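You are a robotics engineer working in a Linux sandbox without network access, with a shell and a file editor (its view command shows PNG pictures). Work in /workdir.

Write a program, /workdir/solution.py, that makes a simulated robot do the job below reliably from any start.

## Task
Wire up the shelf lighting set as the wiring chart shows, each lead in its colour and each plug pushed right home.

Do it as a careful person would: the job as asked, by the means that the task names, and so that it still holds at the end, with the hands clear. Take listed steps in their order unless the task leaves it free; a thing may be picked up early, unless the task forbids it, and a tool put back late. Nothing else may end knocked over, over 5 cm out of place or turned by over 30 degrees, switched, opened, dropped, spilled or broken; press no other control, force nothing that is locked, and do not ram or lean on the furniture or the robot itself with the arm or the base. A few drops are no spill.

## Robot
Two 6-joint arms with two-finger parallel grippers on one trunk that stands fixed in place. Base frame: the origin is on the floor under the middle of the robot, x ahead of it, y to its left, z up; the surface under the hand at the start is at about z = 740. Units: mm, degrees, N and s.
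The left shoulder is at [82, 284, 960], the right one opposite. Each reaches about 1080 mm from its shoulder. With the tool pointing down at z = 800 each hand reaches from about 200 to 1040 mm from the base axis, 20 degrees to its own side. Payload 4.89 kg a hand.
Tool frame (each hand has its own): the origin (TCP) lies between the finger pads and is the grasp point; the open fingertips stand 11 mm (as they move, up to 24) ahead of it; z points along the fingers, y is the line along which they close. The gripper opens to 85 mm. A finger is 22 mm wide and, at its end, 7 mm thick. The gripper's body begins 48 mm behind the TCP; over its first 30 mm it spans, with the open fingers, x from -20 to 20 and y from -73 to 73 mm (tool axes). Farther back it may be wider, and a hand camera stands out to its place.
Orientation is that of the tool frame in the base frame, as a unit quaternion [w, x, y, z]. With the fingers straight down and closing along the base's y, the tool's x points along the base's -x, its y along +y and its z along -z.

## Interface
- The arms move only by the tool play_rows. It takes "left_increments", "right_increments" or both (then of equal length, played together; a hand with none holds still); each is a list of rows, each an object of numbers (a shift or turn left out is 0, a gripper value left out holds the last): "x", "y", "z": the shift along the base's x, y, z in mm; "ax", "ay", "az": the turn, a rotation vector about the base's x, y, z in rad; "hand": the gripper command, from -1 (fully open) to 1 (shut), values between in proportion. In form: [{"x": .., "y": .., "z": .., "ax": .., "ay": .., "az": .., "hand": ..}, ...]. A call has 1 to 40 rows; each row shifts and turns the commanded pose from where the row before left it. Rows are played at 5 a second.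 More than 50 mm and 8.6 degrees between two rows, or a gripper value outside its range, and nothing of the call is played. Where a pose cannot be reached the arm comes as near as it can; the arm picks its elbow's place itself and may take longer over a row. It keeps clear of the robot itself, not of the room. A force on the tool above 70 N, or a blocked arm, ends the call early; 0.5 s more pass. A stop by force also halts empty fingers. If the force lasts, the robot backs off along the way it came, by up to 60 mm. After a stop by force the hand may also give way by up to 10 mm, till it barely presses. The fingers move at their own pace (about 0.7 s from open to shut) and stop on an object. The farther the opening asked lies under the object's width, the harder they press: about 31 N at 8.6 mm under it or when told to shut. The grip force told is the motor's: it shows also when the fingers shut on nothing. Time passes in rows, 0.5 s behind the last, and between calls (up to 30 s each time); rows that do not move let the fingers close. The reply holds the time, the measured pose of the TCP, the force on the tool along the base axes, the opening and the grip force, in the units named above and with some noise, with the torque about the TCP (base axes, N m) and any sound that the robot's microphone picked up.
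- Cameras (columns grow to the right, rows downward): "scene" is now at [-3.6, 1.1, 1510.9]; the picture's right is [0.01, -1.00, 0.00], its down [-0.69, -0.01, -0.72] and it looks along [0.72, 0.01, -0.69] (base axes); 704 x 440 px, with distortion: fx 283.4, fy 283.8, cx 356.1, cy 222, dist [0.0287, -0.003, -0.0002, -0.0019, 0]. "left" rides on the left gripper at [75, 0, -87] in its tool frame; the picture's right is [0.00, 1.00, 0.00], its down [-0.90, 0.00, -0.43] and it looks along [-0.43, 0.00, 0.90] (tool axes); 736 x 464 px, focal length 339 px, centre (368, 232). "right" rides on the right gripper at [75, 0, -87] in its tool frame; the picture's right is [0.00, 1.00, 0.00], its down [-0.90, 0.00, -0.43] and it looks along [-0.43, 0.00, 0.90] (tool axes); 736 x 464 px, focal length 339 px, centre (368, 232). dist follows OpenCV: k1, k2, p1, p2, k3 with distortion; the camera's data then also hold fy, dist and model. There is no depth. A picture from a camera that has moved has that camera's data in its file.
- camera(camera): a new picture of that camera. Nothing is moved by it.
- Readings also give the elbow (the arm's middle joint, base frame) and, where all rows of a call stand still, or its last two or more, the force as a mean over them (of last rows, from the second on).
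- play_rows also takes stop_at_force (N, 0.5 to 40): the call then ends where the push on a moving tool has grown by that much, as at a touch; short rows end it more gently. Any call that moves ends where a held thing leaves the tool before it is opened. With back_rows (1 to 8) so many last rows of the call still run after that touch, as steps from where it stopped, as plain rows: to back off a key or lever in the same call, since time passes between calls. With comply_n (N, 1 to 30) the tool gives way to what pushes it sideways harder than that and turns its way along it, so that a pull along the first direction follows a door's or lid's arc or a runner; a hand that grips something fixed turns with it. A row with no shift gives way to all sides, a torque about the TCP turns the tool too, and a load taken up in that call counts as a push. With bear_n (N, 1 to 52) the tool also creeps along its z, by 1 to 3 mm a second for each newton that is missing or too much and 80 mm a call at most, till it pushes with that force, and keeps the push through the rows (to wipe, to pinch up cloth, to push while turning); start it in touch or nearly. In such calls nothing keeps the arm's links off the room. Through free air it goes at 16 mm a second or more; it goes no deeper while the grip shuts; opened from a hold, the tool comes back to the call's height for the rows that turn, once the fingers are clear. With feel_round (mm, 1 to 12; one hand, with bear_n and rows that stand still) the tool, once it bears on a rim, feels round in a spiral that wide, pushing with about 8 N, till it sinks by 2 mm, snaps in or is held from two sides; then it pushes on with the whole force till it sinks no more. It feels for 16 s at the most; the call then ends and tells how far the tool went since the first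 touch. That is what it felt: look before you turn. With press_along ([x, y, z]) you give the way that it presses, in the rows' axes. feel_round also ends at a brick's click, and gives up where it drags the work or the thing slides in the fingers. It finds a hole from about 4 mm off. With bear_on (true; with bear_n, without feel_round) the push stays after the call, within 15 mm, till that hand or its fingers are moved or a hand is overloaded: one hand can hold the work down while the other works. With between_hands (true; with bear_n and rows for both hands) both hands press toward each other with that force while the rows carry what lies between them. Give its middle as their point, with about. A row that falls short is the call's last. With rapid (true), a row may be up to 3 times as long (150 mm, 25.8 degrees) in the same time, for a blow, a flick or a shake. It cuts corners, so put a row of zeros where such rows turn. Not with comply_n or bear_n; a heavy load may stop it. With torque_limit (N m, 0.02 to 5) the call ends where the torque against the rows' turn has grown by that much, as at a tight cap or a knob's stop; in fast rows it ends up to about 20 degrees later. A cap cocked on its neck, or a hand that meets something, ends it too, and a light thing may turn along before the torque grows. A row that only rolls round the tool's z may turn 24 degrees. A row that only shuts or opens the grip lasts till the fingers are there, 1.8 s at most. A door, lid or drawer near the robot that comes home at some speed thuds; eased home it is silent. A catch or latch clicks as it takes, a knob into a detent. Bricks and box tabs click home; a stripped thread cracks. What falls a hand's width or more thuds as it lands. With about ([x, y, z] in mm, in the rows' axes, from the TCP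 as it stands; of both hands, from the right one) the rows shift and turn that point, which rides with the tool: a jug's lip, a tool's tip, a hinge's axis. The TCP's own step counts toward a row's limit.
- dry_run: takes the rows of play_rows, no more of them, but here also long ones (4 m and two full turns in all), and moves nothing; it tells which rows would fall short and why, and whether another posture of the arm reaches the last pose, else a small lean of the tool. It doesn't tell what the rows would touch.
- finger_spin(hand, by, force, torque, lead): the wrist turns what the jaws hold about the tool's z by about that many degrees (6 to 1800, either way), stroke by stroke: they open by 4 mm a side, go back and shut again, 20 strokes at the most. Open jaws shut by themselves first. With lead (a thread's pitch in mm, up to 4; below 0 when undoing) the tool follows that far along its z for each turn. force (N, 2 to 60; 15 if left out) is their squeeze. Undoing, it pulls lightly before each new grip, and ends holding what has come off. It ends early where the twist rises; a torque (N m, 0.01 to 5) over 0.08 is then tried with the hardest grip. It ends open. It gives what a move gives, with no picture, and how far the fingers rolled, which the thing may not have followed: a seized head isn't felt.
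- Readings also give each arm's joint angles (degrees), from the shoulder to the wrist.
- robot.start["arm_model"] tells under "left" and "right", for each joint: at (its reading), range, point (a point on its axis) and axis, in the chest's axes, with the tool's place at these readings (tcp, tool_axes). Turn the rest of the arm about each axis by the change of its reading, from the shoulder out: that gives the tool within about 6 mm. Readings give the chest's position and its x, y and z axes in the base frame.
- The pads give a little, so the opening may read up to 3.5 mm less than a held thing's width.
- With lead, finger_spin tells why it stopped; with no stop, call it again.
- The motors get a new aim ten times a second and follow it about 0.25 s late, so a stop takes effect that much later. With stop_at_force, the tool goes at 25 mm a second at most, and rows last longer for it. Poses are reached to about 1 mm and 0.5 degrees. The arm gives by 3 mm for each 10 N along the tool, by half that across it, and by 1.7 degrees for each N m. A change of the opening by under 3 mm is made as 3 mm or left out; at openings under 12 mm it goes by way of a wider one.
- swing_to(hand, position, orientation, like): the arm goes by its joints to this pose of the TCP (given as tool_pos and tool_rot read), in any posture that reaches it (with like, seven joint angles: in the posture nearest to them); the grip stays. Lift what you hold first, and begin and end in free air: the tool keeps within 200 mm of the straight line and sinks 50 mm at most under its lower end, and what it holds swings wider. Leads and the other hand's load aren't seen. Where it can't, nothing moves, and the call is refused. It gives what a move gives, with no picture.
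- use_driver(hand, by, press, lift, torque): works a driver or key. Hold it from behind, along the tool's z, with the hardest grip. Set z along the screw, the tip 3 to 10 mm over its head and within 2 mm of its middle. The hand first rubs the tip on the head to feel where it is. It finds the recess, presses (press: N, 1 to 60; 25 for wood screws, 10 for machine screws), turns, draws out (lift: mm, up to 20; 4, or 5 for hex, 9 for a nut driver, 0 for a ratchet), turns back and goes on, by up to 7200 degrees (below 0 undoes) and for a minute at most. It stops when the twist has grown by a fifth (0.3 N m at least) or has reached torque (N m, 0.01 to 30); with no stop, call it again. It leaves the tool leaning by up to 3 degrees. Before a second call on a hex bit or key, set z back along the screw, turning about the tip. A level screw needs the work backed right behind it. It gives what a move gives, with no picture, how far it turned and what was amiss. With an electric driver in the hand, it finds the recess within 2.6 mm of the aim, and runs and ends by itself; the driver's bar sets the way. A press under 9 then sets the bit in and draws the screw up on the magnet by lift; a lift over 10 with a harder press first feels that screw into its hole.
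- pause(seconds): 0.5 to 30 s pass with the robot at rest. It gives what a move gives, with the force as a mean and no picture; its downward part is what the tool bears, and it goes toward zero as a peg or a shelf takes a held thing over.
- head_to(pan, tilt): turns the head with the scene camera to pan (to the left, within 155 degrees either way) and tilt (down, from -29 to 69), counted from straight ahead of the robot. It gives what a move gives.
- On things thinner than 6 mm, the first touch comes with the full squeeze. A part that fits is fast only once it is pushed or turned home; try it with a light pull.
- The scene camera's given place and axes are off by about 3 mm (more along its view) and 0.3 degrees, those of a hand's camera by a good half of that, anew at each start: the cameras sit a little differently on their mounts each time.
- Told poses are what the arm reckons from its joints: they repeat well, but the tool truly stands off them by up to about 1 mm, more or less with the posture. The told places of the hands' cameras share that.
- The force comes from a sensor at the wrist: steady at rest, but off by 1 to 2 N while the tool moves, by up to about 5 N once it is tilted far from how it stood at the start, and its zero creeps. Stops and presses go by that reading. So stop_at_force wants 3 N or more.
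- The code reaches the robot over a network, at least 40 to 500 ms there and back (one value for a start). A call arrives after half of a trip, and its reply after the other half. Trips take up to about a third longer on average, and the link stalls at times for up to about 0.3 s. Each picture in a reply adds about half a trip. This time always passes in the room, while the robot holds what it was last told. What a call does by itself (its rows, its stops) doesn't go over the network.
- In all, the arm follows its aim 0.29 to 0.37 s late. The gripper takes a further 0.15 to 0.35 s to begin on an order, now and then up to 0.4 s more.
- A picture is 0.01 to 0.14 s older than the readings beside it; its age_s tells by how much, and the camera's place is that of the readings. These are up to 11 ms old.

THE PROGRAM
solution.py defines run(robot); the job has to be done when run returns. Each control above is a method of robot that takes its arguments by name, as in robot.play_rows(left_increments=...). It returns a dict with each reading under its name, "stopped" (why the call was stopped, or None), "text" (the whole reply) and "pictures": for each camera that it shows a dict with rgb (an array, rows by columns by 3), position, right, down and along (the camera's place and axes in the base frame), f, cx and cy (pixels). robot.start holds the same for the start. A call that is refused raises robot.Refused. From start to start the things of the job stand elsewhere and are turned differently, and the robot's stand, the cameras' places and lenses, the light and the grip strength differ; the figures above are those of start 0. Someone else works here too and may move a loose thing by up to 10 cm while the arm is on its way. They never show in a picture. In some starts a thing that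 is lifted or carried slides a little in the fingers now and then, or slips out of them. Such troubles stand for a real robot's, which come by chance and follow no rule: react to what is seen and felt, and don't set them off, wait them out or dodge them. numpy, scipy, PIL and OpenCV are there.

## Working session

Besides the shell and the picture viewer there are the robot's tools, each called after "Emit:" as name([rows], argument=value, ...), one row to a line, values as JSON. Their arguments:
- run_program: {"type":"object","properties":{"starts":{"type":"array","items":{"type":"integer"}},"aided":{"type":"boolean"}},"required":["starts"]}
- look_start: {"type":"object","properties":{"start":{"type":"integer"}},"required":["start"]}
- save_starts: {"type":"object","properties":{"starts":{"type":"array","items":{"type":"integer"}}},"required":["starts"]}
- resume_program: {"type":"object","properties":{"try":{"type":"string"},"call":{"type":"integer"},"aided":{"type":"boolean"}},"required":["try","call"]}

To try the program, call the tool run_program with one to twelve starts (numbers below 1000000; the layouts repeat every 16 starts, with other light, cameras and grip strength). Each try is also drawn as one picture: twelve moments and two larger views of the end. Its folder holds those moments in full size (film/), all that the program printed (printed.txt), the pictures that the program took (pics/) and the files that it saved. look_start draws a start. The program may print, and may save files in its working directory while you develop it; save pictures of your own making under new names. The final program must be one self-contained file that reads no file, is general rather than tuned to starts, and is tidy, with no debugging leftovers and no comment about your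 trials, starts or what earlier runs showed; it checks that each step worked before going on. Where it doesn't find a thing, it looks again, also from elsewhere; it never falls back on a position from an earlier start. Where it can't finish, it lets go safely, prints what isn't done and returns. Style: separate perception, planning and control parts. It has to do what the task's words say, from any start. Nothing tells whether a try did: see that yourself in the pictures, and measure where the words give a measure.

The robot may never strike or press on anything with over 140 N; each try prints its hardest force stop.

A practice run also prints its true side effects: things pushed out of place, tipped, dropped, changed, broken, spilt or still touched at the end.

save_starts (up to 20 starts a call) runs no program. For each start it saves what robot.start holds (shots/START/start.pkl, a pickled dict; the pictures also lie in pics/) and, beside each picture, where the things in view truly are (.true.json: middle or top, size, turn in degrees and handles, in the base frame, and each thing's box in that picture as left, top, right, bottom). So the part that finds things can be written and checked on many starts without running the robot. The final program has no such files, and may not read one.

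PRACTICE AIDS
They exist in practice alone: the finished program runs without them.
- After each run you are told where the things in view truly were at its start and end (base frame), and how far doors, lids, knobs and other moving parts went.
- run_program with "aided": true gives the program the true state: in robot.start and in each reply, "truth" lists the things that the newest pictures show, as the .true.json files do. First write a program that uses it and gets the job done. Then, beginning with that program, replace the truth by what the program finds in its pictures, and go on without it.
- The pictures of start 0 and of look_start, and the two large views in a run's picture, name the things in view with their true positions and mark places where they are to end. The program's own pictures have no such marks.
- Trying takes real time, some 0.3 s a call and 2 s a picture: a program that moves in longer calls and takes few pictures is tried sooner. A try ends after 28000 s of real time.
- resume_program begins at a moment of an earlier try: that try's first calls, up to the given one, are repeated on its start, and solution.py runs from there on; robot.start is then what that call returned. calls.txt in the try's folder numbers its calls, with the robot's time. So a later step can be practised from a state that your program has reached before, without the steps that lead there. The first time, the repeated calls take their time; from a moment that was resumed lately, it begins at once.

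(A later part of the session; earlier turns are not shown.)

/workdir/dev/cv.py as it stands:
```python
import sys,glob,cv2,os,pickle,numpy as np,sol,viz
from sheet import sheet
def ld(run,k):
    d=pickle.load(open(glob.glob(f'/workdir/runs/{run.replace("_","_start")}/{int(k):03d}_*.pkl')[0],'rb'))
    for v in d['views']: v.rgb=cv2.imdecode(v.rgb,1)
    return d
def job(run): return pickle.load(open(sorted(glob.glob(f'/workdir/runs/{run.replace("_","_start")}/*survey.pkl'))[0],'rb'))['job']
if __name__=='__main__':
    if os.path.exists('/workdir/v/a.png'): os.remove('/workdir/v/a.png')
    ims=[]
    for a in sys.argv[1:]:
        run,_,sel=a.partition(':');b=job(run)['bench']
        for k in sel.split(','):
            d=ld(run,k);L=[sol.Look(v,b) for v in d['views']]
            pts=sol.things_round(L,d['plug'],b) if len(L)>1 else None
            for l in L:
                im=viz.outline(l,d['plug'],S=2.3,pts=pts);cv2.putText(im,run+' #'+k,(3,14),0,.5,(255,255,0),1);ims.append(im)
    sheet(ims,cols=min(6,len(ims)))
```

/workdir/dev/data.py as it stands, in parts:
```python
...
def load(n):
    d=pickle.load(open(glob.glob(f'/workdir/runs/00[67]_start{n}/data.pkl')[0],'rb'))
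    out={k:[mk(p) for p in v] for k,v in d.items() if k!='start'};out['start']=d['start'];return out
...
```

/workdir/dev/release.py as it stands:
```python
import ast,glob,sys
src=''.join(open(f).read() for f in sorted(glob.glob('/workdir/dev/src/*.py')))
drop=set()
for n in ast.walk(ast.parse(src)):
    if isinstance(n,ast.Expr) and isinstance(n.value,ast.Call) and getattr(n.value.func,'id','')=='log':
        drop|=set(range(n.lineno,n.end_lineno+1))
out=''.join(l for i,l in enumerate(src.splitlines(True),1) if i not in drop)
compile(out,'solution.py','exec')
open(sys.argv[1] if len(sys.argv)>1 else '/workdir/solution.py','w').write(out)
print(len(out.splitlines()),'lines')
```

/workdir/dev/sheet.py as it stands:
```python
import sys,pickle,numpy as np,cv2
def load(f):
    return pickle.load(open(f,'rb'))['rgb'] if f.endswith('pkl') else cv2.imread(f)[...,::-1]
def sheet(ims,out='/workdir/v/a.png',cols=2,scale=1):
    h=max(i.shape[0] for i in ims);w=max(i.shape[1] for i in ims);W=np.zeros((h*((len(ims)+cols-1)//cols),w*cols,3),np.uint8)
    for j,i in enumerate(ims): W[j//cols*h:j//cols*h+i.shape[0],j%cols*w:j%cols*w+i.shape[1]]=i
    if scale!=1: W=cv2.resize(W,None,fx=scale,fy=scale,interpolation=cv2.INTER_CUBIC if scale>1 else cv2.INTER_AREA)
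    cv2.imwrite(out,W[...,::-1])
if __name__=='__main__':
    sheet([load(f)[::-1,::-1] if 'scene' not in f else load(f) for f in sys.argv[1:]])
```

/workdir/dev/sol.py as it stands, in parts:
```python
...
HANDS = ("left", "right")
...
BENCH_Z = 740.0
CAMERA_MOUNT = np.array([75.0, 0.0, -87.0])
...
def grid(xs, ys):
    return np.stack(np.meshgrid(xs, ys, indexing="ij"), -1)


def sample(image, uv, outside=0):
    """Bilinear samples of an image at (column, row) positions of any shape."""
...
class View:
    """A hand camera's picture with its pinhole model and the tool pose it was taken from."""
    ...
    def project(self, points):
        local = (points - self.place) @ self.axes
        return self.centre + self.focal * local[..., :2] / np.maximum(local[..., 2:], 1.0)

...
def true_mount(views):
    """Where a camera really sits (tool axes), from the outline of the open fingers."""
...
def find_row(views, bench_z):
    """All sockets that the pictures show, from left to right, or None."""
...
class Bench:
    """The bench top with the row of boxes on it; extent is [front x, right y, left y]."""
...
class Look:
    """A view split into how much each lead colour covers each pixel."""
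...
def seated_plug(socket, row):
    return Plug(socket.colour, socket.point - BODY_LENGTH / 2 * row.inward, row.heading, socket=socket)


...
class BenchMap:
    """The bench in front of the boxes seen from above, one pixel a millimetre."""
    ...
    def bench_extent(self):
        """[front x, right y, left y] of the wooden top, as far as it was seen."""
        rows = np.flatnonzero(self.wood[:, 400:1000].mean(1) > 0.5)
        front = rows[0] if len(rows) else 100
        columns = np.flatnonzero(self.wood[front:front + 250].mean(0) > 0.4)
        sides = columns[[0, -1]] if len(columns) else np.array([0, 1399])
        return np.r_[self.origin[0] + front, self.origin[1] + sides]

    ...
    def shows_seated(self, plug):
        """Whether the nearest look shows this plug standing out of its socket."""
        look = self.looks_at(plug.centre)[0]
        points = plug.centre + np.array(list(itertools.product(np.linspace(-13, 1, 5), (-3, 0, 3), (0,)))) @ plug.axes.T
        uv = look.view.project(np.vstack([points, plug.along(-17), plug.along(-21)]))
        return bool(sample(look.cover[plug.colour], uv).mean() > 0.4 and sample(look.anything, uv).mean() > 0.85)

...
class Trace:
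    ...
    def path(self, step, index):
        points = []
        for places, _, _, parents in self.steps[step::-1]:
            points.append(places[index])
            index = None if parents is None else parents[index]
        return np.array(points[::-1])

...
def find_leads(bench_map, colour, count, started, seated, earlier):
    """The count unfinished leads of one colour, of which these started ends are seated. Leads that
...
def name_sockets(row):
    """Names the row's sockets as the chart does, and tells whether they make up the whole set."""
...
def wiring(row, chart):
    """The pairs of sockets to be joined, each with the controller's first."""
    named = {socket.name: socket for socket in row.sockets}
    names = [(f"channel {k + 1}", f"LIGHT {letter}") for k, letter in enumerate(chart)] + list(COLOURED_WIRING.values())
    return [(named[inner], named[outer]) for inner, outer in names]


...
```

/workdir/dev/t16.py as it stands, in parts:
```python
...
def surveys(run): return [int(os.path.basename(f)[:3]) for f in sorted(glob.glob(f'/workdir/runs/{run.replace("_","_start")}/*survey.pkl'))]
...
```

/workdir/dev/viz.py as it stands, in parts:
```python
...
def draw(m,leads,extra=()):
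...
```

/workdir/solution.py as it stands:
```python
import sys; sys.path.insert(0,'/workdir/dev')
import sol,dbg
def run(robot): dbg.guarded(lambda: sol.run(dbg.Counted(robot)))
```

```bash
cd /workdir/dev; python release.py; python release.py /tmp/rel.py; python unused.py; awk 'length>120' ../solution.py; grep -n -i -E "log\(\"|dbg|truth|open\(|trial|start [0-9]" ../solution.py; cp ../solution.py rel_v1.py; ls ../runs/018_start32/pics | tail -4; cat ../runs/018_start32/pics/$(ls ../runs/018_start32/pics | grep -v true | grep json | tail -1); cat fv.py
```

```text
2125 lines
2125 lines
undefined set()
847_left.json
847_left.png
848_right.json
848_right.png
{"position": [780.3, -466.4, 1020.2], "right": [1.0, 0.0019, -0.0052], "down": [0.0031, -0.9723, 0.234], "along": [-0.0046, -0.234, -0.9722], "f": 338.9, "cx": 368.0, "cy": 232.0, "age_s": 0.093}"""final state: band along the sockets, rectified at the plugs' tops"""
from t16 import *
from sheet import sheet
import cv2
ims=[]
for run in sys.argv[1:]:
    d,m=bmap(run,surveys(run)[-1]);c=d['job']['bench'].row.middle;s=.5
    P=grid(np.arange(10,-75,-s),np.arange(420,-420,-s))+c[:2];P=np.dstack([P,np.full(P.shape[:2],c[2]+6.5)])
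    idx=np.abs(P[0,:,1,None]-m.stations).argmin(1);im=np.zeros(P.shape,np.uint8)
    for i,l in enumerate(m.looks):
        if (idx==i).any(): im[:,idx==i]=sample(l.view.rgb,l.view.project(P[:,idx==i]))
    cv2.putText(im,run,(3,160),0,.5,(255,255,0),1);ims.append(im)
sheet(ims,cols=1)
```

Emit:
run_program(starts=[100,101,102,103,104,105,106,107])

```text
start 100: the program ran to its end; ended at 1642 s after 886 calls; force stops 0; side effects: none; picture: runs/019_start100/film.png
truly, at the start (base frame, mm): red lead middle [686.0, 151.0, 743.0]; red plug middle [696.0, 412.0, 746.0], turned -3.0 degrees; red plug middle [677.0, -111.0, 746.0], turned 177.0 degrees; yellow lead middle [797.0, 127.0, 743.0]; yellow plug middle [845.0, 384.0, 746.0], turned 1.0 degrees; yellow plug middle [738.0, -128.0, 746.0], turned 175.0 degrees; blue lead middle [833.0, 142.0, 743.0]; blue plug middle [794.0, 402.0, 746.0], turned 9.0 degrees; blue plug middle [878.0, -117.0, 746.0], turned -176.0 degrees; white lead middle [642.0, -73.0, 743.0]; white plug middle [654.0, 188.0, 746.0], turned -3.0 degrees; white plug middle [630.0, -334.0, 746.0], turned 177.0 degrees; white lead middle [740.0, 16.0, 745.0]; white plug middle [703.0, 273.0, 746.0], turned 12.0 degrees; white plug middle [813.0, -230.0, 748.0], turned -148.0 degrees; white lead middle [822.0, -91.0, 743.0]
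truly, at the end (base frame, mm): red lead middle [758.0, 292.0, 751.0]; red plug middle [881.0, 425.0, 764.0], turned -90.0 degrees; red plug middle [881.0, 155.0, 764.0], turned -90.0 degrees; yellow lead middle [779.0, 275.0, 750.0]; yellow plug middle [883.0, 335.0, 764.0], turned -90.0 degrees; yellow plug middle [883.0, 120.0, 764.0], turned -90.0 degrees; blue lead middle [768.0, 213.0, 756.0]; blue plug middle [883.0, 245.0, 764.0], turned -90.0 degrees; blue plug middle [883.0, 85.0, 764.0], turned -20.0 degrees; white lead middle [773.0, -104.0, 750.0]; white plug middle [881.0, 50.0, 764.0], turned -90.0 degrees; white plug middle [881.0, -278.0, 764.0], turned -90.0 degrees; white lead middle [777.0, -145.0, 750.0]; white plug middle [881.0, -20.0, 764.0], turned -90.0 degrees; white plug middle [881.0, -130.0, 764.0], turned -90.0 degrees; white lead middle [777.0, -198.0, 752.0]
Trying anew with the white plug for channel 4: there is no room for the fingers.
Trying anew with the white plug for LIGHT D: the cord is caught.
Trying anew with the white plug for channel 3: the plug has slid in the fingers.
Trying anew with the yellow plug for SENSOR: the plug has slid in the fingers.
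Done: white lead from channel 1 to LIGHT C.
Done: white lead from channel 2 to LIGHT A.
Done: white lead from channel 3 to LIGHT D.
Done: white lead from channel 4 to LIGHT B.
Done: red lead from POWER to DRIVER.
Done: yellow lead from SENSE to SENSOR.
Done: blue lead from DIM to DIMMER.

start 101: the program ran to its end; ended at 1543 s after 793 calls; force stops 0; side effects: none; picture: runs/019_start101/film.png
truly, at the start (base frame, mm): red lead middle [685.0, -21.0, 743.0]; red plug middle [705.0, 237.0, 746.0], turned -1.0 degrees; red plug middle [678.0, -280.0, 748.0], turned -172.0 degrees; yellow lead middle [757.0, 97.0, 743.0]; yellow plug middle [787.0, 358.0, 746.0], turned -8.0 degrees; yellow plug middle [733.0, -165.0, 749.0], turned 174.0 degrees; blue lead middle [823.0, 30.0, 745.0]; blue plug middle [858.0, 288.0, 746.0], turned 179.0 degrees; blue plug middle [807.0, -224.0, 746.0], turned 19.0 degrees; white lead middle [682.0, -3.0, 743.0]; white plug middle [643.0, 251.0, 746.0], turned -2.0 degrees; white plug middle [740.0, -257.0, 746.0], turned -169.0 degrees; white lead middle [709.0, -192.0, 744.0]; white plug middle [716.0, 58.0, 747.0], turned 22.0 degrees; white plug middle [680.0, -448.0, 746.0], turned 176.0 degrees; white lead middle [817.0, -36.0, 743.0]
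truly, at the end (base frame, mm): red lead middle [758.0, 192.0, 751.0]; red plug middle [881.0, 325.0, 764.0], turned -90.0 degrees; red plug middle [881.0, 55.0, 764.0], turned -90.0 degrees; yellow lead middle [760.0, 151.0, 749.0]; yellow plug middle [883.0, 235.0, 764.0], turned -90.0 degrees; yellow plug middle [883.0, 20.0, 764.0], turned -90.0 degrees; blue lead middle [772.0, 42.0, 751.0]; blue plug middle [883.0, 145.0, 764.0], turned 90.0 degrees; blue plug middle [883.0, -15.0, 764.0], turned 90.0 degrees; white lead middle [794.0, -183.0, 752.0]; white plug middle [881.0, -50.0, 764.0], turned -90.0 degrees; white plug middle [881.0, -378.0, 764.0], turned -90.0 degrees; white lead middle [756.0, -132.0, 749.0]; white plug middle [881.0, -85.0, 764.0], turned -90.0 degrees; white plug middle [881.0, -230.0, 764.0], turned -90.0 degrees; white lead middle [824.0, -234.0, 759.0]
Trying anew with the white plug for LIGHT C: there is no room for the fingers.
Trying anew with the blue plug for DIM: the cord is caught.
Done: white lead from channel 1 to LIGHT C.
Done: white lead from channel 2 to LIGHT A.
Done: white lead from channel 3 to LIGHT D.
Done: white lead from channel 4 to LIGHT B.
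Done: red lead from POWER to DRIVER.
Done: yellow lead from SENSE to SENSOR.
Done: blue lead from DIM to DIMMER.

start 102: the program ran to its end; ended at 1249 s after 774 calls; force stops 0; side effects: none; picture: runs/019_start102/film.png
truly, at the start (base frame, mm): red lead middle [682.0, 58.0, 743.0]; red plug middle [691.0, 319.0, 746.0], turned -2.0 degrees; red plug middle [672.0, -203.0, 746.0], turned 178.0 degrees; yellow lead middle [772.0, 97.0, 743.0]; yellow plug middle [809.0, 358.0, 746.0], turned -12.0 degrees; yellow plug middle [739.0, -165.0, 746.0], turned 173.0 degrees; blue lead middle [792.0, -29.0, 743.0]; blue plug middle [799.0, 234.0, 746.0], turned 3.0 degrees; blue plug middle [784.0, -292.0, 746.0], turned 178.0 degrees; white lead middle [651.0, -108.0, 743.0]; white plug middle [655.0, 153.0, 746.0], turned -1.0 degrees; white plug middle [647.0, -369.0, 746.0], turned 179.0 degrees; white lead middle [716.0, -105.0, 743.0]; white plug middle [715.0, 156.0, 746.0], turned 0.0 degrees; white plug middle [716.0, -366.0, 746.0], turned -180.0 degrees; white lead middle [768.0, -165.0, 743.0]
truly, at the end (base frame, mm): red lead middle [758.0, 193.0, 751.0]; red plug middle [881.0, 325.0, 764.0], turned -90.0 degrees; red plug middle [881.0, 55.0, 764.0], turned -90.0 degrees; yellow lead middle [765.0, 162.0, 751.0]; yellow plug middle [883.0, 235.0, 764.0], turned -90.0 degrees; yellow plug middle [883.0, 20.0, 764.0], turned 86.0 degrees; blue lead middle [757.0, 89.0, 751.0]; blue plug middle [883.0, 145.0, 764.0], turned -90.0 degrees; blue plug middle [883.0, -15.0, 764.0], turned -90.0 degrees; white lead middle [769.0, -214.0, 749.0]; white plug middle [881.0, -50.0, 764.0], turned -90.0 degrees; white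 plug middle [881.0, -378.0, 764.0], turned -90.0 degrees; white lead middle [762.0, -127.0, 749.0]; white plug middle [881.0, -85.0, 764.0], turned -90.0 degrees; white plug middle [881.0, -230.0, 764.0], turned -90.0 degrees; white lead middle [757.0, -191.0, 751.0]
Trying anew with the red plug for POWER: the plug has slid in the fingers.
Done: white lead from channel 1 to LIGHT C.
Done: white lead from channel 2 to LIGHT A.
Done: white lead from channel 3 to LIGHT D.
Done: white lead from channel 4 to LIGHT B.
Done: red lead from POWER to DRIVER.
Done: yellow lead from SENSE to SENSOR.
Done: blue lead from DIM to DIMMER.

start 103: the program ran to its end; ended at 1307 s after 733 calls; force stops 1, the hardest at 70 N; side effects: none; picture: runs/019_start103/film.png
truly, at the start (base frame, mm): red lead middle [662.0, 21.0, 743.0]; red plug middle [646.0, 282.0, 746.0], turned 3.0 degrees; red plug middle [678.0, -240.0, 746.0], turned -177.0 degrees; yellow lead middle [730.0, 89.0, 743.0]; yellow plug middle [717.0, 352.0, 746.0], turned 3.0 degrees; yellow plug middle [744.0, -174.0, 746.0], turned -177.0 degrees; blue lead middle [814.0, -65.0, 743.0]; blue plug middle [799.0, 197.0, 746.0], turned 4.0 degrees; blue plug middle [850.0, -325.0, 746.0], turned -172.0 degrees; white lead middle [642.0, -103.0, 743.0]; white plug middle [644.0, 158.0, 746.0], turned 0.0 degrees; white plug middle [639.0, -364.0, 746.0], turned 180.0 degrees; white lead middle [728.0, -217.0, 743.0]; white plug middle [722.0, 44.0, 746.0], turned 2.0 degrees; white plug middle [736.0, -478.0, 746.0], turned -178.0 degrees; white lead middle [795.0, -74.0, 743.0]
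truly, at the end (base frame, mm): red lead middle [757.0, 191.0, 751.0]; red plug middle [881.0, 325.0, 764.0], turned -90.0 degrees; red plug middle [881.0, 55.0, 764.0], turned -90.0 degrees; yellow lead middle [758.0, 142.0, 749.0]; yellow plug middle [883.0, 235.0, 764.0], turned -90.0 degrees; yellow plug middle [883.0, 20.0, 764.0], turned -90.0 degrees; blue lead middle [755.0, 89.0, 749.0]; blue plug middle [883.0, 145.0, 764.0], turned -90.0 degrees; blue plug middle [883.0, -15.0, 764.0], turned -90.0 degrees; white lead middle [772.0, -202.0, 751.0]; white plug middle [881.0, -49.0, 764.0], turned -90.0 degrees; white plug middle [881.0, -377.0, 764.0], turned -91.0 degrees; white lead middle [771.0, -284.0, 750.0]; white plug middle [881.0, -119.0, 764.0], turned -91.0 degrees; white plug middle [881.0, -452.0, 764.0], turned -90.0 degrees; white lead middle [804.0, -94.0, 751.0]
Trying anew with the yellow plug for SENSE: the fingers didn't shut on the plug alone.
Done: white lead from channel 1 to LIGHT C.
Done: white lead from channel 2 to LIGHT A.
Done: white lead from channel 3 to LIGHT D.
Done: white lead from channel 4 to LIGHT B.
Done: red lead from POWER to DRIVER.
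Done: yellow lead from SENSE to SENSOR.
Done: blue lead from DIM to DIMMER.

start 104: the program ran to its end; ended at 1756 s after 1017 calls; force stops 0; side effects: none; picture: runs/019_start104/film.png
truly, at the start (base frame, mm): red lead middle [773.0, 192.0, 743.0]; red plug middle [767.0, 451.0, 746.0], turned -1.0 degrees; red plug middle [782.0, -68.0, 746.0], turned -179.0 degrees; yellow lead middle [747.0, 85.0, 743.0]; yellow plug middle [754.0, 348.0, 746.0], turned -3.0 degrees; yellow plug middle [751.0, -178.0, 746.0], turned 180.0 degrees; blue lead middle [760.0, 109.0, 744.0]; blue plug middle [810.0, 360.0, 746.0], turned -12.0 degrees; blue plug middle [681.0, -134.0, 746.0], turned 168.0 degrees; white lead middle [653.0, 14.0, 743.0]; white plug middle [640.0, 275.0, 746.0], turned 3.0 degrees; white plug middle [667.0, -247.0, 746.0], turned -177.0 degrees; white lead middle [723.0, -51.0, 743.0]; white plug middle [712.0, 205.0, 746.0], turned -11.0 degrees; white plug middle [722.0, -310.0, 746.0], turned -176.0 degrees; white lead middle [766.0, -92.0, 743.0]
truly, at the end (base frame, mm): red lead middle [759.0, 295.0, 748.0]; red plug middle [881.0, 425.0, 764.0], turned -90.0 degrees; red plug middle [881.0, 155.0, 764.0], turned -90.0 degrees; yellow lead middle [779.0, 280.0, 757.0]; yellow plug middle [883.0, 335.0, 764.0], turned -90.0 degrees; yellow plug middle [883.0, 120.0, 764.0], turned -33.0 degrees; blue lead middle [751.0, 167.0, 750.0]; blue plug middle [883.0, 245.0, 764.0], turned -90.0 degrees; blue plug middle [883.0, 85.0, 764.0], turned -90.0 degrees; white lead middle [769.0, -123.0, 751.0]; white plug middle [881.0, 50.0, 764.0], turned -90.0 degrees; white plug middle [881.0, -278.0, 764.0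], turned -90.0 degrees; white lead middle [775.0, -4.0, 751.0]; white plug middle [881.0, 15.0, 764.0], turned -111.0 degrees; white plug middle [881.0, -130.0, 764.0], turned -90.0 degrees; white lead middle [815.0, -139.0, 749.0]
Trying anew with the blue plug for DIM: there is no room for the fingers.
Trying anew with the blue plug for DIM: there is no room for the fingers.
Trying anew with the blue plug for DIM: the cord was caught or slipped.
Trying anew with the blue plug for DIM: the fingers didn't shut on the plug alone.
Trying anew with the blue plug for DIM: the cord was caught or slipped.
Trying anew with the blue plug for DIM: there is no room for the fingers.
Trying anew with the blue plug for DIM: the cord was caught or slipped.
Trying anew with the blue plug for DIM: there is no room for the fingers.
Trying anew with the blue plug for DIM: the cord was caught or slipped.
Trying anew with the blue plug for DIM: the cord was caught or slipped.
Trying anew with the blue plug for DIM: there is no room for the fingers.
Done: white lead from channel 1 to LIGHT C.
Done: white lead from channel 2 to LIGHT A.
Done: white lead from channel 3 to LIGHT D.
Done: white lead from channel 4 to LIGHT B.
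Done: red lead from POWER to DRIVER.
Done: yellow lead from SENSE to SENSOR.
Done: blue lead from DIM to DIMMER.

start 105: the program ran to its end; ended at 1275 s after 758 calls; force stops 0; side effects: none; picture: runs/019_start105/film.png
truly, at the start (base frame, mm): red lead middle [709.0, 219.0, 743.0]; red plug middle [733.0, 478.0, 746.0], turned -5.0 degrees; red plug middle [684.0, -41.0, 746.0], turned 175.0 degrees; yellow lead middle [784.0, 100.0, 744.0]; yellow plug middle [720.0, 355.0, 750.0], turned 18.0 degrees; yellow plug middle [825.0, -159.0, 746.0], turned -176.0 degrees; blue lead middle [783.0, 52.0, 743.0]; blue plug middle [779.0, 310.0, 746.0], turned 18.0 degrees; blue plug middle [788.0, -208.0, 746.0], turned -179.0 degrees; white lead middle [643.0, 11.0, 743.0]; white plug middle [655.0, 272.0, 746.0], turned -3.0 degrees; white plug middle [631.0, -250.0, 746.0], turned 177.0 degrees; white lead middle [712.0, -82.0, 743.0]; white plug middle [718.0, 179.0, 748.0], turned -3.0 degrees; white plug middle [709.0, -343.0, 746.0], turned 179.0 degrees; white lead middle [838.0, 14.0, 743.0]
truly, at the end (base frame, mm): red lead middle [759.0, 293.0, 749.0]; red plug middle [881.0, 425.0, 764.0], turned -90.0 degrees; red plug middle [881.0, 155.0, 764.0], turned -90.0 degrees; yellow lead middle [772.0, 273.0, 754.0]; yellow plug middle [883.0, 335.0, 764.0], turned -90.0 degrees; yellow plug middle [883.0, 120.0, 764.0], turned -18.0 degrees; blue lead middle [774.0, 224.0, 750.0]; blue plug middle [883.0, 245.0, 764.0], turned -90.0 degrees; blue plug middle [883.0, 85.0, 764.0], turned 83.0 degrees; white lead middle [769.0, -114.0, 750.0]; white plug middle [881.0, 50.0, 764.0], turned -90.0 degrees; white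 plug middle [881.0, -278.0, 764.0], turned -90.0 degrees; white lead middle [751.0, -71.0, 748.0]; white plug middle [881.0, 15.0, 764.0], turned -90.0 degrees; white plug middle [881.0, -130.0, 764.0], turned -90.0 degrees; white lead middle [801.0, -153.0, 748.0]
Done: white lead from channel 1 to LIGHT C.
Done: white lead from channel 2 to LIGHT A.
Done: white lead from channel 3 to LIGHT D.
Done: white lead from channel 4 to LIGHT B.
Done: red lead from POWER to DRIVER.
Done: yellow lead from SENSE to SENSOR.
Done: blue lead from DIM to DIMMER.

start 106: the program ran to its end; ended at 1291 s after 732 calls; force stops 0; side effects: none; picture: runs/019_start106/film.png
truly, at the start (base frame, mm): red lead middle [638.0, 56.0, 743.0]; red plug middle [653.0, 317.0, 746.0], turned -4.0 degrees; red plug middle [624.0, -205.0, 746.0], turned 177.0 degrees; yellow lead middle [696.0, -31.0, 743.0]; yellow plug middle [744.0, 221.0, 746.0], turned -8.0 degrees; yellow plug middle [691.0, -290.0, 746.0], turned 172.0 degrees; blue lead middle [826.0, -77.0, 743.0]; blue plug middle [838.0, 184.0, 746.0], turned -4.0 degrees; blue plug middle [804.0, -337.0, 746.0], turned 179.0 degrees; white lead middle [647.0, -88.0, 743.0]; white plug middle [676.0, 172.0, 746.0], turned -9.0 degrees; white plug middle [629.0, -348.0, 746.0], turned 174.0 degrees; white lead middle [727.0, -26.0, 743.0]; white plug middle [701.0, 234.0, 746.0], turned 6.0 degrees; white plug middle [755.0, -286.0, 749.0], turned -173.0 degrees; white lead middle [753.0, -199.0, 743.0]
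truly, at the end (base frame, mm): red lead middle [758.0, 192.0, 750.0]; red plug middle [881.0, 325.0, 764.0], turned -90.0 degrees; red plug middle [881.0, 55.0, 764.0], turned -90.0 degrees; yellow lead middle [758.0, 141.0, 749.0]; yellow plug middle [884.0, 235.0, 764.0], turned -90.0 degrees; yellow plug middle [883.0, 20.0, 764.0], turned -90.0 degrees; blue lead middle [768.0, 113.0, 751.0]; blue plug middle [883.0, 145.0, 764.0], turned -90.0 degrees; blue plug middle [884.0, -15.0, 764.0], turned -90.0 degrees; white lead middle [769.0, -214.0, 750.0]; white plug middle [881.0, -50.0, 764.0], turned -90.0 degrees; white plug middle [881.0, -378.0, 764.0], turned -90.0 degrees; white lead middle [780.0, -90.0, 749.0]; white plug middle [881.0, -85.0, 764.0], turned -90.0 degrees; white plug middle [881.0, -230.0, 764.0], turned -90.0 degrees; white lead middle [785.0, -262.0, 748.0]
Done: white lead from channel 1 to LIGHT C.
Done: white lead from channel 2 to LIGHT A.
Done: white lead from channel 3 to LIGHT D.
Done: white lead from channel 4 to LIGHT B.
Done: red lead from POWER to DRIVER.
Done: yellow lead from SENSE to SENSOR.
Done: blue lead from DIM to DIMMER.

start 107: the program ran to its end; ended at 1653 s after 898 calls; force stops 0; side effects: none; picture: runs/019_start107/film.png
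truly, at the start (base frame, mm): red lead middle [665.0, 126.0, 743.0]; red plug middle [667.0, 387.0, 746.0], turned 0.0 degrees; red plug middle [664.0, -136.0, 746.0], turned 180.0 degrees; yellow lead middle [847.0, 61.0, 743.0]; yellow plug middle [845.0, 324.0, 746.0], turned 1.0 degrees; yellow plug middle [849.0, -203.0, 746.0], turned 180.0 degrees; blue lead middle [752.0, 143.0, 743.0]; blue plug middle [729.0, 404.0, 746.0], turned 9.0 degrees; blue plug middle [791.0, -116.0, 746.0], turned -174.0 degrees; white lead middle [706.0, 36.0, 743.0]; white plug middle [653.0, 290.0, 747.0], turned 12.0 degrees; white plug middle [746.0, -221.0, 746.0], turned -174.0 degrees; white lead middle [706.0, -93.0, 744.0]; white plug middle [699.0, 165.0, 746.0], turned 7.0 degrees; white plug middle [712.0, -352.0, 746.0], turned -173.0 degrees; white lead middle [768.0, -88.0, 743.0]
truly, at the end (base frame, mm): red lead middle [758.0, 292.0, 750.0]; red plug middle [881.0, 425.0, 764.0], turned -90.0 degrees; red plug middle [881.0, 155.0, 764.0], turned -90.0 degrees; yellow lead middle [767.0, 202.0, 748.0]; yellow plug middle [883.0, 335.0, 764.0], turned -90.0 degrees; yellow plug middle [883.0, 120.0, 764.0], turned -90.0 degrees; blue lead middle [754.0, 165.0, 750.0]; blue plug middle [883.0, 245.0, 764.0], turned -90.0 degrees; blue plug middle [883.0, 85.0, 764.0], turned -90.0 degrees; white lead middle [770.0, -189.0, 751.0]; white plug middle [881.0, -20.0, 764.0], turned -90.0 degrees; white plug middle [881.0, -352.0, 764.0], turned -90.0 degrees; white lead middle [760.0, -26.0, 749.0]; white plug middle [881.0, 15.0, 764.0], turned -90.0 degrees; white plug middle [881.0, -130.0, 764.0], turned -90.0 degrees; white lead middle [775.0, -78.0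, 749.0]
Trying anew with the white plug for channel 2: there is no room for the fingers.
Trying anew with the white plug for channel 2: the cord was caught or slipped.
Trying anew with the white plug for channel 2: there is no room for the fingers.
Trying anew with the white plug for channel 2: the cord was caught or slipped.
Trying anew with the white plug for channel 1: there is no room for the fingers.
Trying anew with the blue plug for DIM: the fingers met something beside the plug.
Done: white lead from channel 1 to LIGHT C.
Done: white lead from channel 2 to LIGHT A.
Done: white lead from channel 3 to LIGHT D.
Done: white lead from channel 4 to LIGHT B.
Done: red lead from POWER to DRIVER.
Done: yellow lead from SENSE to SENSOR.
Done: blue lead from DIM to DIMMER.
```

```bash
cd /workdir/dev; ls ../runs/019_start100; ls ../runs/019_start100/pics | head -8; cat t16.py viz.py; python - <<'E'
import json,glob,os
for f in sorted(glob.glob('/workdir/runs/019_start100/pics/*.json'))[:60]:
    if 'true' in f: continue
    d=json.load(open(f));print(os.path.basename(f),d['position'],d['along'])
E
```

```text
calls.txt
film
film.png
pics
printed.txt
solution.py
000_left.json
000_left.png
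000_right.json
000_right.png
000_scene.json
000_scene.png
002_left.json
002_left.png
import sol,numpy as np,time,glob,os,sys
from sol import *
from cv import ld
np.set_printoptions(precision=1,suppress=True,linewidth=200)
def surveys(run): return [int(os.path.basename(f)[:3]) for f in sorted(glob.glob(f'/workdir/runs/{run.replace("_","_start")}/*survey.pkl'))]
def bmap(run,k):
    d=ld(run,k);b=d['job']['bench'];return d,BenchMap([Look(v,b) for v in d['views']],b)
if __name__=='__main__':
  for run,ks in (('011_13',(25,33,37,41)),('011_0',(67,)),('011_7',(66,)),('011_13',(66,))):
    for k in ks:
        d,m=bmap(run,k);j=d['job'];layer=cord_costs(m,'white')
        seated=[p for p in j['seated'] if p.colour=='white'];loose=m.plugs('white',j['seated'])
        ends=seated+loose[:4];t0=time.time()
        T=[Trace(m,layer,e) for e in ends]
        print(run,k,'%.2f s'%(time.time()-t0),[e.socket.name if e.socket else (e.centre[:2].round(),round(e.doubt)) for e in ends])
        print(np.array([[min(t.to(m,e)[0],999) for e in ends]+[t.open_end()[0]] for t in T]).round().astype(int))
        out=[]
        for p in j['seated']:
            f,q=fit_plug([m.look_at(p.centre)],p,(6,1.5,.5,2,1,3),starts=(0,-5,-10))
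            out.append('%.1f/%.2f'%((f.centre-p.centre)[0],q))
        print(out)
import numpy as np,cv2,sol
PAL=[(255,0,255),(0,255,255),(0,255,0),(255,128,0)]
def mosaic(m):
    out=np.zeros(m.places.shape[:2]+(3,),np.uint8)
    for look,(a,b) in zip(m.looks,m.strips):
        s=np.s_[:,int(round(a-m.origin[1])):int(round(b-m.origin[1]))+1];out[s]=sol.sample(look.view.rgb,look.view.project(m.places[s]))
    return out
def draw(m,leads,extra=()):
    im=np.ascontiguousarray(mosaic(m)[::-1,::-1]);H,W=im.shape[:2]
    P=lambda p:(np.array([W-1,H-1])-m.pixels(p)).round().astype(np.int32);w=0
    for l in leads:
        c=PAL[w%4] if l.colour=='white' else (0,0,0);w+=l.colour=='white'
        for p in P(np.vstack(l.paths)): cv2.circle(im,tuple(int(x) for x in p),1,c,-1)
        for e in l.ends:
            cv2.arrowedLine(im,tuple(P(e.tail).tolist()),tuple(P(e.tip).tolist()),c,1)
            if e.socket is None: cv2.putText(im,'%.0f/%.0f'%(e.doubt,min(l.sureness,99)),tuple((P(e.centre)+[-10,-10]).tolist()),0,.38,(255,255,0),1)
    for p in extra: cv2.circle(im,tuple(P(p).tolist()),6,(255,255,255),1)
    return im[:335,110:-110]
def outline(look,plug,S=4,r=40,pts=None):
    v=look.view;c=v.project(plug.centre).round().astype(int);r=int(r*v.focal/v.depth(plug.centre));S=S*60/r
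    im=cv2.warpAffine(v.rgb,np.array([[-S,0,S*(c[0]+r)],[0,-S,S*(c[1]+r)]],float),(int(2*r*S),int(2*r*S)),flags=cv2.INTER_CUBIC)
    loc,n,_=sol.plug_outline(v,plug)
    for p in (c+r-v.project(plug.centre+loc@plug.axes.T))*S: cv2.circle(im,tuple(int(round(x)) for x in p),1,(0,255,0),-1)
    if pts is not None and len(pts):
        for p in (c+r-v.project(pts))*S: cv2.circle(im,tuple(int(round(x)) for x in p),0,(255,0,255),-1)
    return im
000_left.json [518.5, 360.5, 1109.3] [0.4294, -0.0, -0.9032]
000_right.json [601.4, -212.5, 1118.7] [0.4304, 0.0, -0.9026]
000_scene.json [-3.6, -2.2, 1511.2] [0.7252, -0.0188, -0.6882]
002_left.json [725.5, 599.9, 892.9] [0.9406, -0.0019, -0.3396]
003_right.json [725.2, -39.7, 891.9] [0.9428, -0.0018, -0.3333]
005_left.json [725.8, 438.9, 892.4] [0.9441, 0.0088, -0.3295]
006_right.json [726.7, -199.6, 893.0] [0.9428, -0.0012, -0.3335]
009_left.json [726.4, 280.7, 892.3] [0.9441, -0.0043, -0.3298]
010_right.json [726.2, -359.7, 892.7] [0.9426, 0.007, -0.3336]
013_left.json [725.4, 120.5, 893.5] [0.9407, 0.0039, -0.3391]
014_right.json [726.9, -518.8, 892.2] [0.9424, -0.0008, -0.3345]
018_left.json [760.4, 16.3, 974.1] [0.991, -0.0019, -0.1338]
021_left.json [780.0, 541.7, 1022.0] [-0.0024, 0.2304, -0.9731]
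022_right.json [780.5, -33.4, 1020.8] [0.0004, -0.2348, -0.9721]
024_left.json [780.6, 396.1, 1019.9] [-0.0026, 0.2318, -0.9727]
025_right.json [781.3, -178.6, 1020.6] [-0.0083, -0.2357, -0.9718]
027_left.json [780.2, 251.5, 1020.6] [-0.0024, 0.2319, -0.9728]
028_right.json [779.7, -322.9, 1020.1] [0.002, -0.2353, -0.972]
031_left.json [780.1, 108.1, 1020.4] [-0.0003, 0.2316, -0.9728]
032_right.json [780.0, -468.0, 1020.7] [0.002, -0.2351, -0.9719]
036_right.json [855.9, -347.2, 930.2] [-0.0762, -0.4228, -0.9031]
038_right.json [696.5, -318.6, 930.5] [-0.0736, -0.4232, -0.9031]
041_right.json [797.8, -208.6, 930.2] [-0.0772, -0.4301, -0.8995]
047_right.json [792.5, -242.2, 869.3] [-0.1121, -0.5995, -0.7925]
058_right.json [758.7, -205.0, 852.9] [0.6182, 0.0015, -0.7861]
074_left.json [779.7, 541.5, 1020.2] [0.0022, 0.2343, -0.9721]
075_right.json [780.3, -33.5, 1020.5] [0.007, -0.2355, -0.9718]
077_left.json [780.6, 397.1, 1020.7] [-0.0042, 0.2313, -0.9729]
078_right.json [779.8, -178.2, 1018.9] [-0.0022, -0.236, -0.9717]
081_left.json [779.8, 251.3, 1020.6] [0.0014, 0.2318, -0.9728]
082_right.json [780.6, -322.6, 1020.9] [-0.0024, -0.2338, -0.9722]
084_left.json [780.8, 105.5, 1020.0] [0.0013, 0.2356, -0.9718]
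085_right.json [780.5, -467.8, 1020.0] [-0.0022, -0.2333, -0.9724]
099_left.json [780.4, 540.3, 1019.4] [0.0013, 0.234, -0.9722]
100_right.json [780.2, -35.0, 1020.4] [0.001, -0.2342, -0.9722]
102_left.json [780.6, 397.3, 1021.2] [-0.0015, 0.2335, -0.9723]
103_right.json [780.0, -178.3, 1020.2] [0.0009, -0.2346, -0.9721]
105_left.json [780.3, 252.4, 1020.7] [-0.0011, 0.2267, -0.974]
106_right.json [780.7, -321.4, 1020.2] [-0.0067, -0.2351, -0.9719]
109_left.json [780.5, 106.1, 1020.8] [-0.0043, 0.231, -0.973]
110_right.json [779.4, -468.4, 1020.8] [0.0016, -0.2352, -0.9719]
114_left.json [712.0, 135.5, 930.5] [-0.0169, 0.4316, -0.9019]
116_left.json [862.6, 142.3, 930.2] [-0.0176, 0.4317, -0.9018]
118_left.json [849.2, 17.5, 930.8] [-0.0214, 0.4242, -0.9053]
121_left.json [780.1, 541.8, 1021.6] [0.0042, 0.229, -0.9734]
122_right.json [781.2, -33.1, 1020.5] [0.0017, -0.2363, -0.9717]
124_left.json [780.6, 396.5, 1020.4] [-0.0045, 0.2317, -0.9728]
125_right.json [780.0, -177.5, 1019.9] [-0.0048, -0.2344, -0.9722]
127_left.json [780.6, 251.3, 1020.3] [-0.004, 0.2324, -0.9726]
128_right.json [780.4, -323.3, 1021.6] [0.0017, -0.2348, -0.9721]
131_left.json [779.3, 106.5, 1020.4] [0.0039, 0.2312, -0.9729]
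132_right.json [780.9, -467.0, 1020.9] [-0.0033, -0.2336, -0.9723]
137_right.json [812.3, -82.9, 883.6] [0.1469, 0.4032, -0.9033]
149_left.json [779.6, 540.9, 1020.3] [0.0, 0.2334, -0.9724]
150_right.json [779.9, -33.0, 1020.3] [0.0039, -0.2369, -0.9716]
152_left.json [780.0, 396.3, 1020.4] [0.0, 0.2336, -0.9723]
153_right.json [779.4, -179.2, 1020.9] [0.0031, -0.2301, -0.9732]
156_left.json [781.0, 252.2, 1020.7] [-0.0087, 0.2256, -0.9742]
157_right.json [780.0, -322.9, 1020.2] [-0.0012, -0.2363, -0.9717]
159_left.json [779.7, 107.4, 1021.4] [0.0038, 0.2314, -0.9728]
```

```bash
cd /workdir/dev; cat > rp.py <<'E'
"""replay a released run from its saved pictures"""
import sol,numpy as np,json,glob,os,cv2,sys,pickle,viz
from sol import *
from sheet import sheet
np.set_printoptions(precision=1,suppress=True,linewidth=200)
AX=np.array([[0,1,0],[-.9026,0,-.4305],[-.4305,0,.9026]]).T
class Run:
    def __init__(s,run):
        s.dir=f'/workdir/runs/{run.replace("_","_start")}/pics/';s.name=run;s.mount={h:CAMERA_MOUNT for h in HANDS}
        s.pics=[]
        for f in sorted(glob.glob(s.dir+'*.json'),key=lambda f:int(os.path.basename(f).split('_')[0])):
            b=os.path.basename(f)[:-5]
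            if 'true' in b or 'scene' in b or b.startswith('000'): continue
            s.pics.append((int(b.split('_')[0]),b.split('_')[1],json.load(open(f)),f[:-4]+'png'))
        first=[s.view(k) for k in range(8)]
        for h in HANDS:
            vs=[v for v,p in zip(first,s.pics) if p[1]==h];s.mount[h]=true_mount(vs)
        s.row=find_row([s.view(k) for k in range(8)],BENCH_Z);name_sockets(s.row);s.bench=Bench(BENCH_Z,s.row)
        s.pairs=wiring(s.row,list('CADB'))
        sv=[k for k,p in enumerate(s.pics) if abs(p[2]['position'][2]-1020)<8 and abs(p[2]['along'][2]+.972)<.01]
        s.surveys=[sv[i:i+8] for i in range(0,len(sv)-7,8)]
        s.bench.extent=s.map(0).bench_extent()
    def view(s,k,opening=85.):
        n,h,d,f=s.pics[k];d=dict(d,rgb=cv2.imread(f)[...,::-1]);A=np.array([d['right'],d['down'],d['along']]).T;R=A@AX.T
        return View(d,np.array(d['position'])-R@CAMERA_MOUNT,R,opening,s.mount[h],AX)
    def map(s,i): return BenchMap([Look(s.view(k),s.bench) for k in s.surveys[i]],s.bench)
    def call(s,i): return s.pics[s.surveys[i][-1]][0]
    def mosaic(s,i,ys=(60,-440),xs=(5,-260),step=.5,z=6):
        views=[s.view(k) for k in s.surveys[i]];c=s.row.middle
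        P=grid(np.arange(*xs,-step),np.arange(*ys,-step))+c[:2];P=np.dstack([P,np.full(P.shape[:2],740+z)])
        idx=np.abs(P[0,:,1,None]-[v.place[1] for v in views]).argmin(1);im=np.zeros(P.shape,np.uint8)
        for j,v in enumerate(views):
            if (idx==j).any(): im[:,idx==j]=sample(v.rgb,v.project(P[:,idx==j]))
        cv2.putText(im,'%s s%d'%(s.name,i),(3,im.shape[0]-8),0,.6,(255,255,0),2);return im
if __name__=='__main__':
    ims=[]
    for a in sys.argv[2:]:
        run,_,sel=a.partition(':');r=Run(run)
        ims+=[r.mosaic(int(i),step=float(sys.argv[1]),ys=(100,-440),xs=(5,-245)) for i in (sel or '-1').split(',')]
    sheet(ims,cols=2 if len(ims)>1 else 1)
E
cat > t30.py <<'E'
from rp import *
r=Run(sys.argv[1]);leads=[];ims=[]
for i in range(int(sys.argv[2]),int(sys.argv[3])):
    m=r.map(i);seated=[p for p in (seated_plug(s,r.row) for s in r.row.sockets) if m.shows_seated(p)]
    taken={p.socket for p in seated};pairs=[p for p in r.pairs if not set(p)<=taken and p[0].colour=='white']
    started=[p for p in seated if any(p.socket in q for q in pairs)]
    leads=find_leads(m,'white',len(pairs),started,seated,leads)
    print(i,r.call(i),[p.socket.name for p in seated],[([e.socket.name if e.socket else (tuple(e.centre[:2].round().astype(int).tolist()),round(e.doubt)) for e in l.ends],round(min(l.sureness,99))) for l in leads])
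    im=viz.draw(m,leads)[:300,200:1100].copy();cv2.putText(im,str(i),(5,290),0,.7,(255,255,0),2);ims.append(im)
sheet(ims,cols=2)
E
python t30.py 019_100 0 12
```

```text
0 32 [] [([((654, 187), 0), ((630, -335), 0)], 73), ([((703, 272), 0), ((813, -230), 4)], 47), ([((855, 269), 0), ((835, -241), 2)], 47), ([((772, -348), 0), ((873, 164), 0)], 74)]
1 85 ['LIGHT B'] [([((654, 187), 0), ((630, -335), 0)], 73), ([((703, 272), 0), ((811, -233), 1)], 47), ([((854, 270), 0), ((835, -241), 0)], 47), (['LIGHT B', ((872, 156), 0)], 76)]
2 110 ['LIGHT B'] [([((654, 188), 0), ((630, -335), 0)], 73), ([((703, 271), 0), ((811, -234), 1)], 47), ([((835, -241), 0), ((852, 275), 0)], 47), (['LIGHT B', ((841, 157), 3)], 57)]
3 132 ['LIGHT B'] [([((654, 187), 0), ((630, -335), 0)], 73), ([((703, 271), 0), ((811, -233), 1)], 47), ([((852, 275), 0), ((836, -241), 0)], 47), (['LIGHT B', ((841, 156), 2)], 57)]
4 160 ['LIGHT B'] [([((654, 187), 0), ((630, -335), 0)], 73), (['LIGHT B', ((781, -36), 0)], 45), ([((705, 197), 0), ((767, -232), 1)], 53), ([((834, 200), 0), ((675, -195), 3)], 37)]
5 200 ['channel 4', 'LIGHT B'] [([((654, 187), 0), ((629, -334), 0)], 73), ([((705, 196), 0), ((765, -231), 1)], 53), ([((834, 200), 0), ((677, -194), 3)], 37)]
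6 238 ['channel 4', 'LIGHT B'] [([((654, 187), 0), ((629, -332), 0)], 73), ([((699, 112), 0), ((751, -212), 4)], 29), ([((834, 199), 0), ((794, -311), 1)], 37)]
7 278 ['channel 4', 'LIGHT B', 'LIGHT D'] [([((654, 187), 0), ((630, -333), 1)], 73), (['LIGHT D', ((834, -49), 1)], 30), ([((699, 112), 0), ((751, -211), 4)], 24)]
8 313 ['channel 4', 'LIGHT B', 'LIGHT D'] [([((654, 187), 0), ((629, -333), 0)], 73), (['LIGHT D', ((699, 112), 0)], 0), ([((757, -34), 1), ((722, -190), 2)], 0)]
9 350 ['channel 3', 'channel 4', 'LIGHT B', 'LIGHT D'] [([((654, 188), 0), ((630, -333), 1)], 73), ([((757, -34), 1), ((723, -189), 1)], 37)]
10 396 ['channel 3', 'channel 4', 'LIGHT A', 'LIGHT B', 'LIGHT D'] [([((654, 187), 0), ((629, -333), 0)], 73), (['LIGHT A', ((777, -40), 0)], 53)]
11 436 ['channel 2', 'channel 3', 'channel 4', 'LIGHT A', 'LIGHT B', 'LIGHT D'] [([((654, 187), 0), ((629, -333), 1)], 73)]
```

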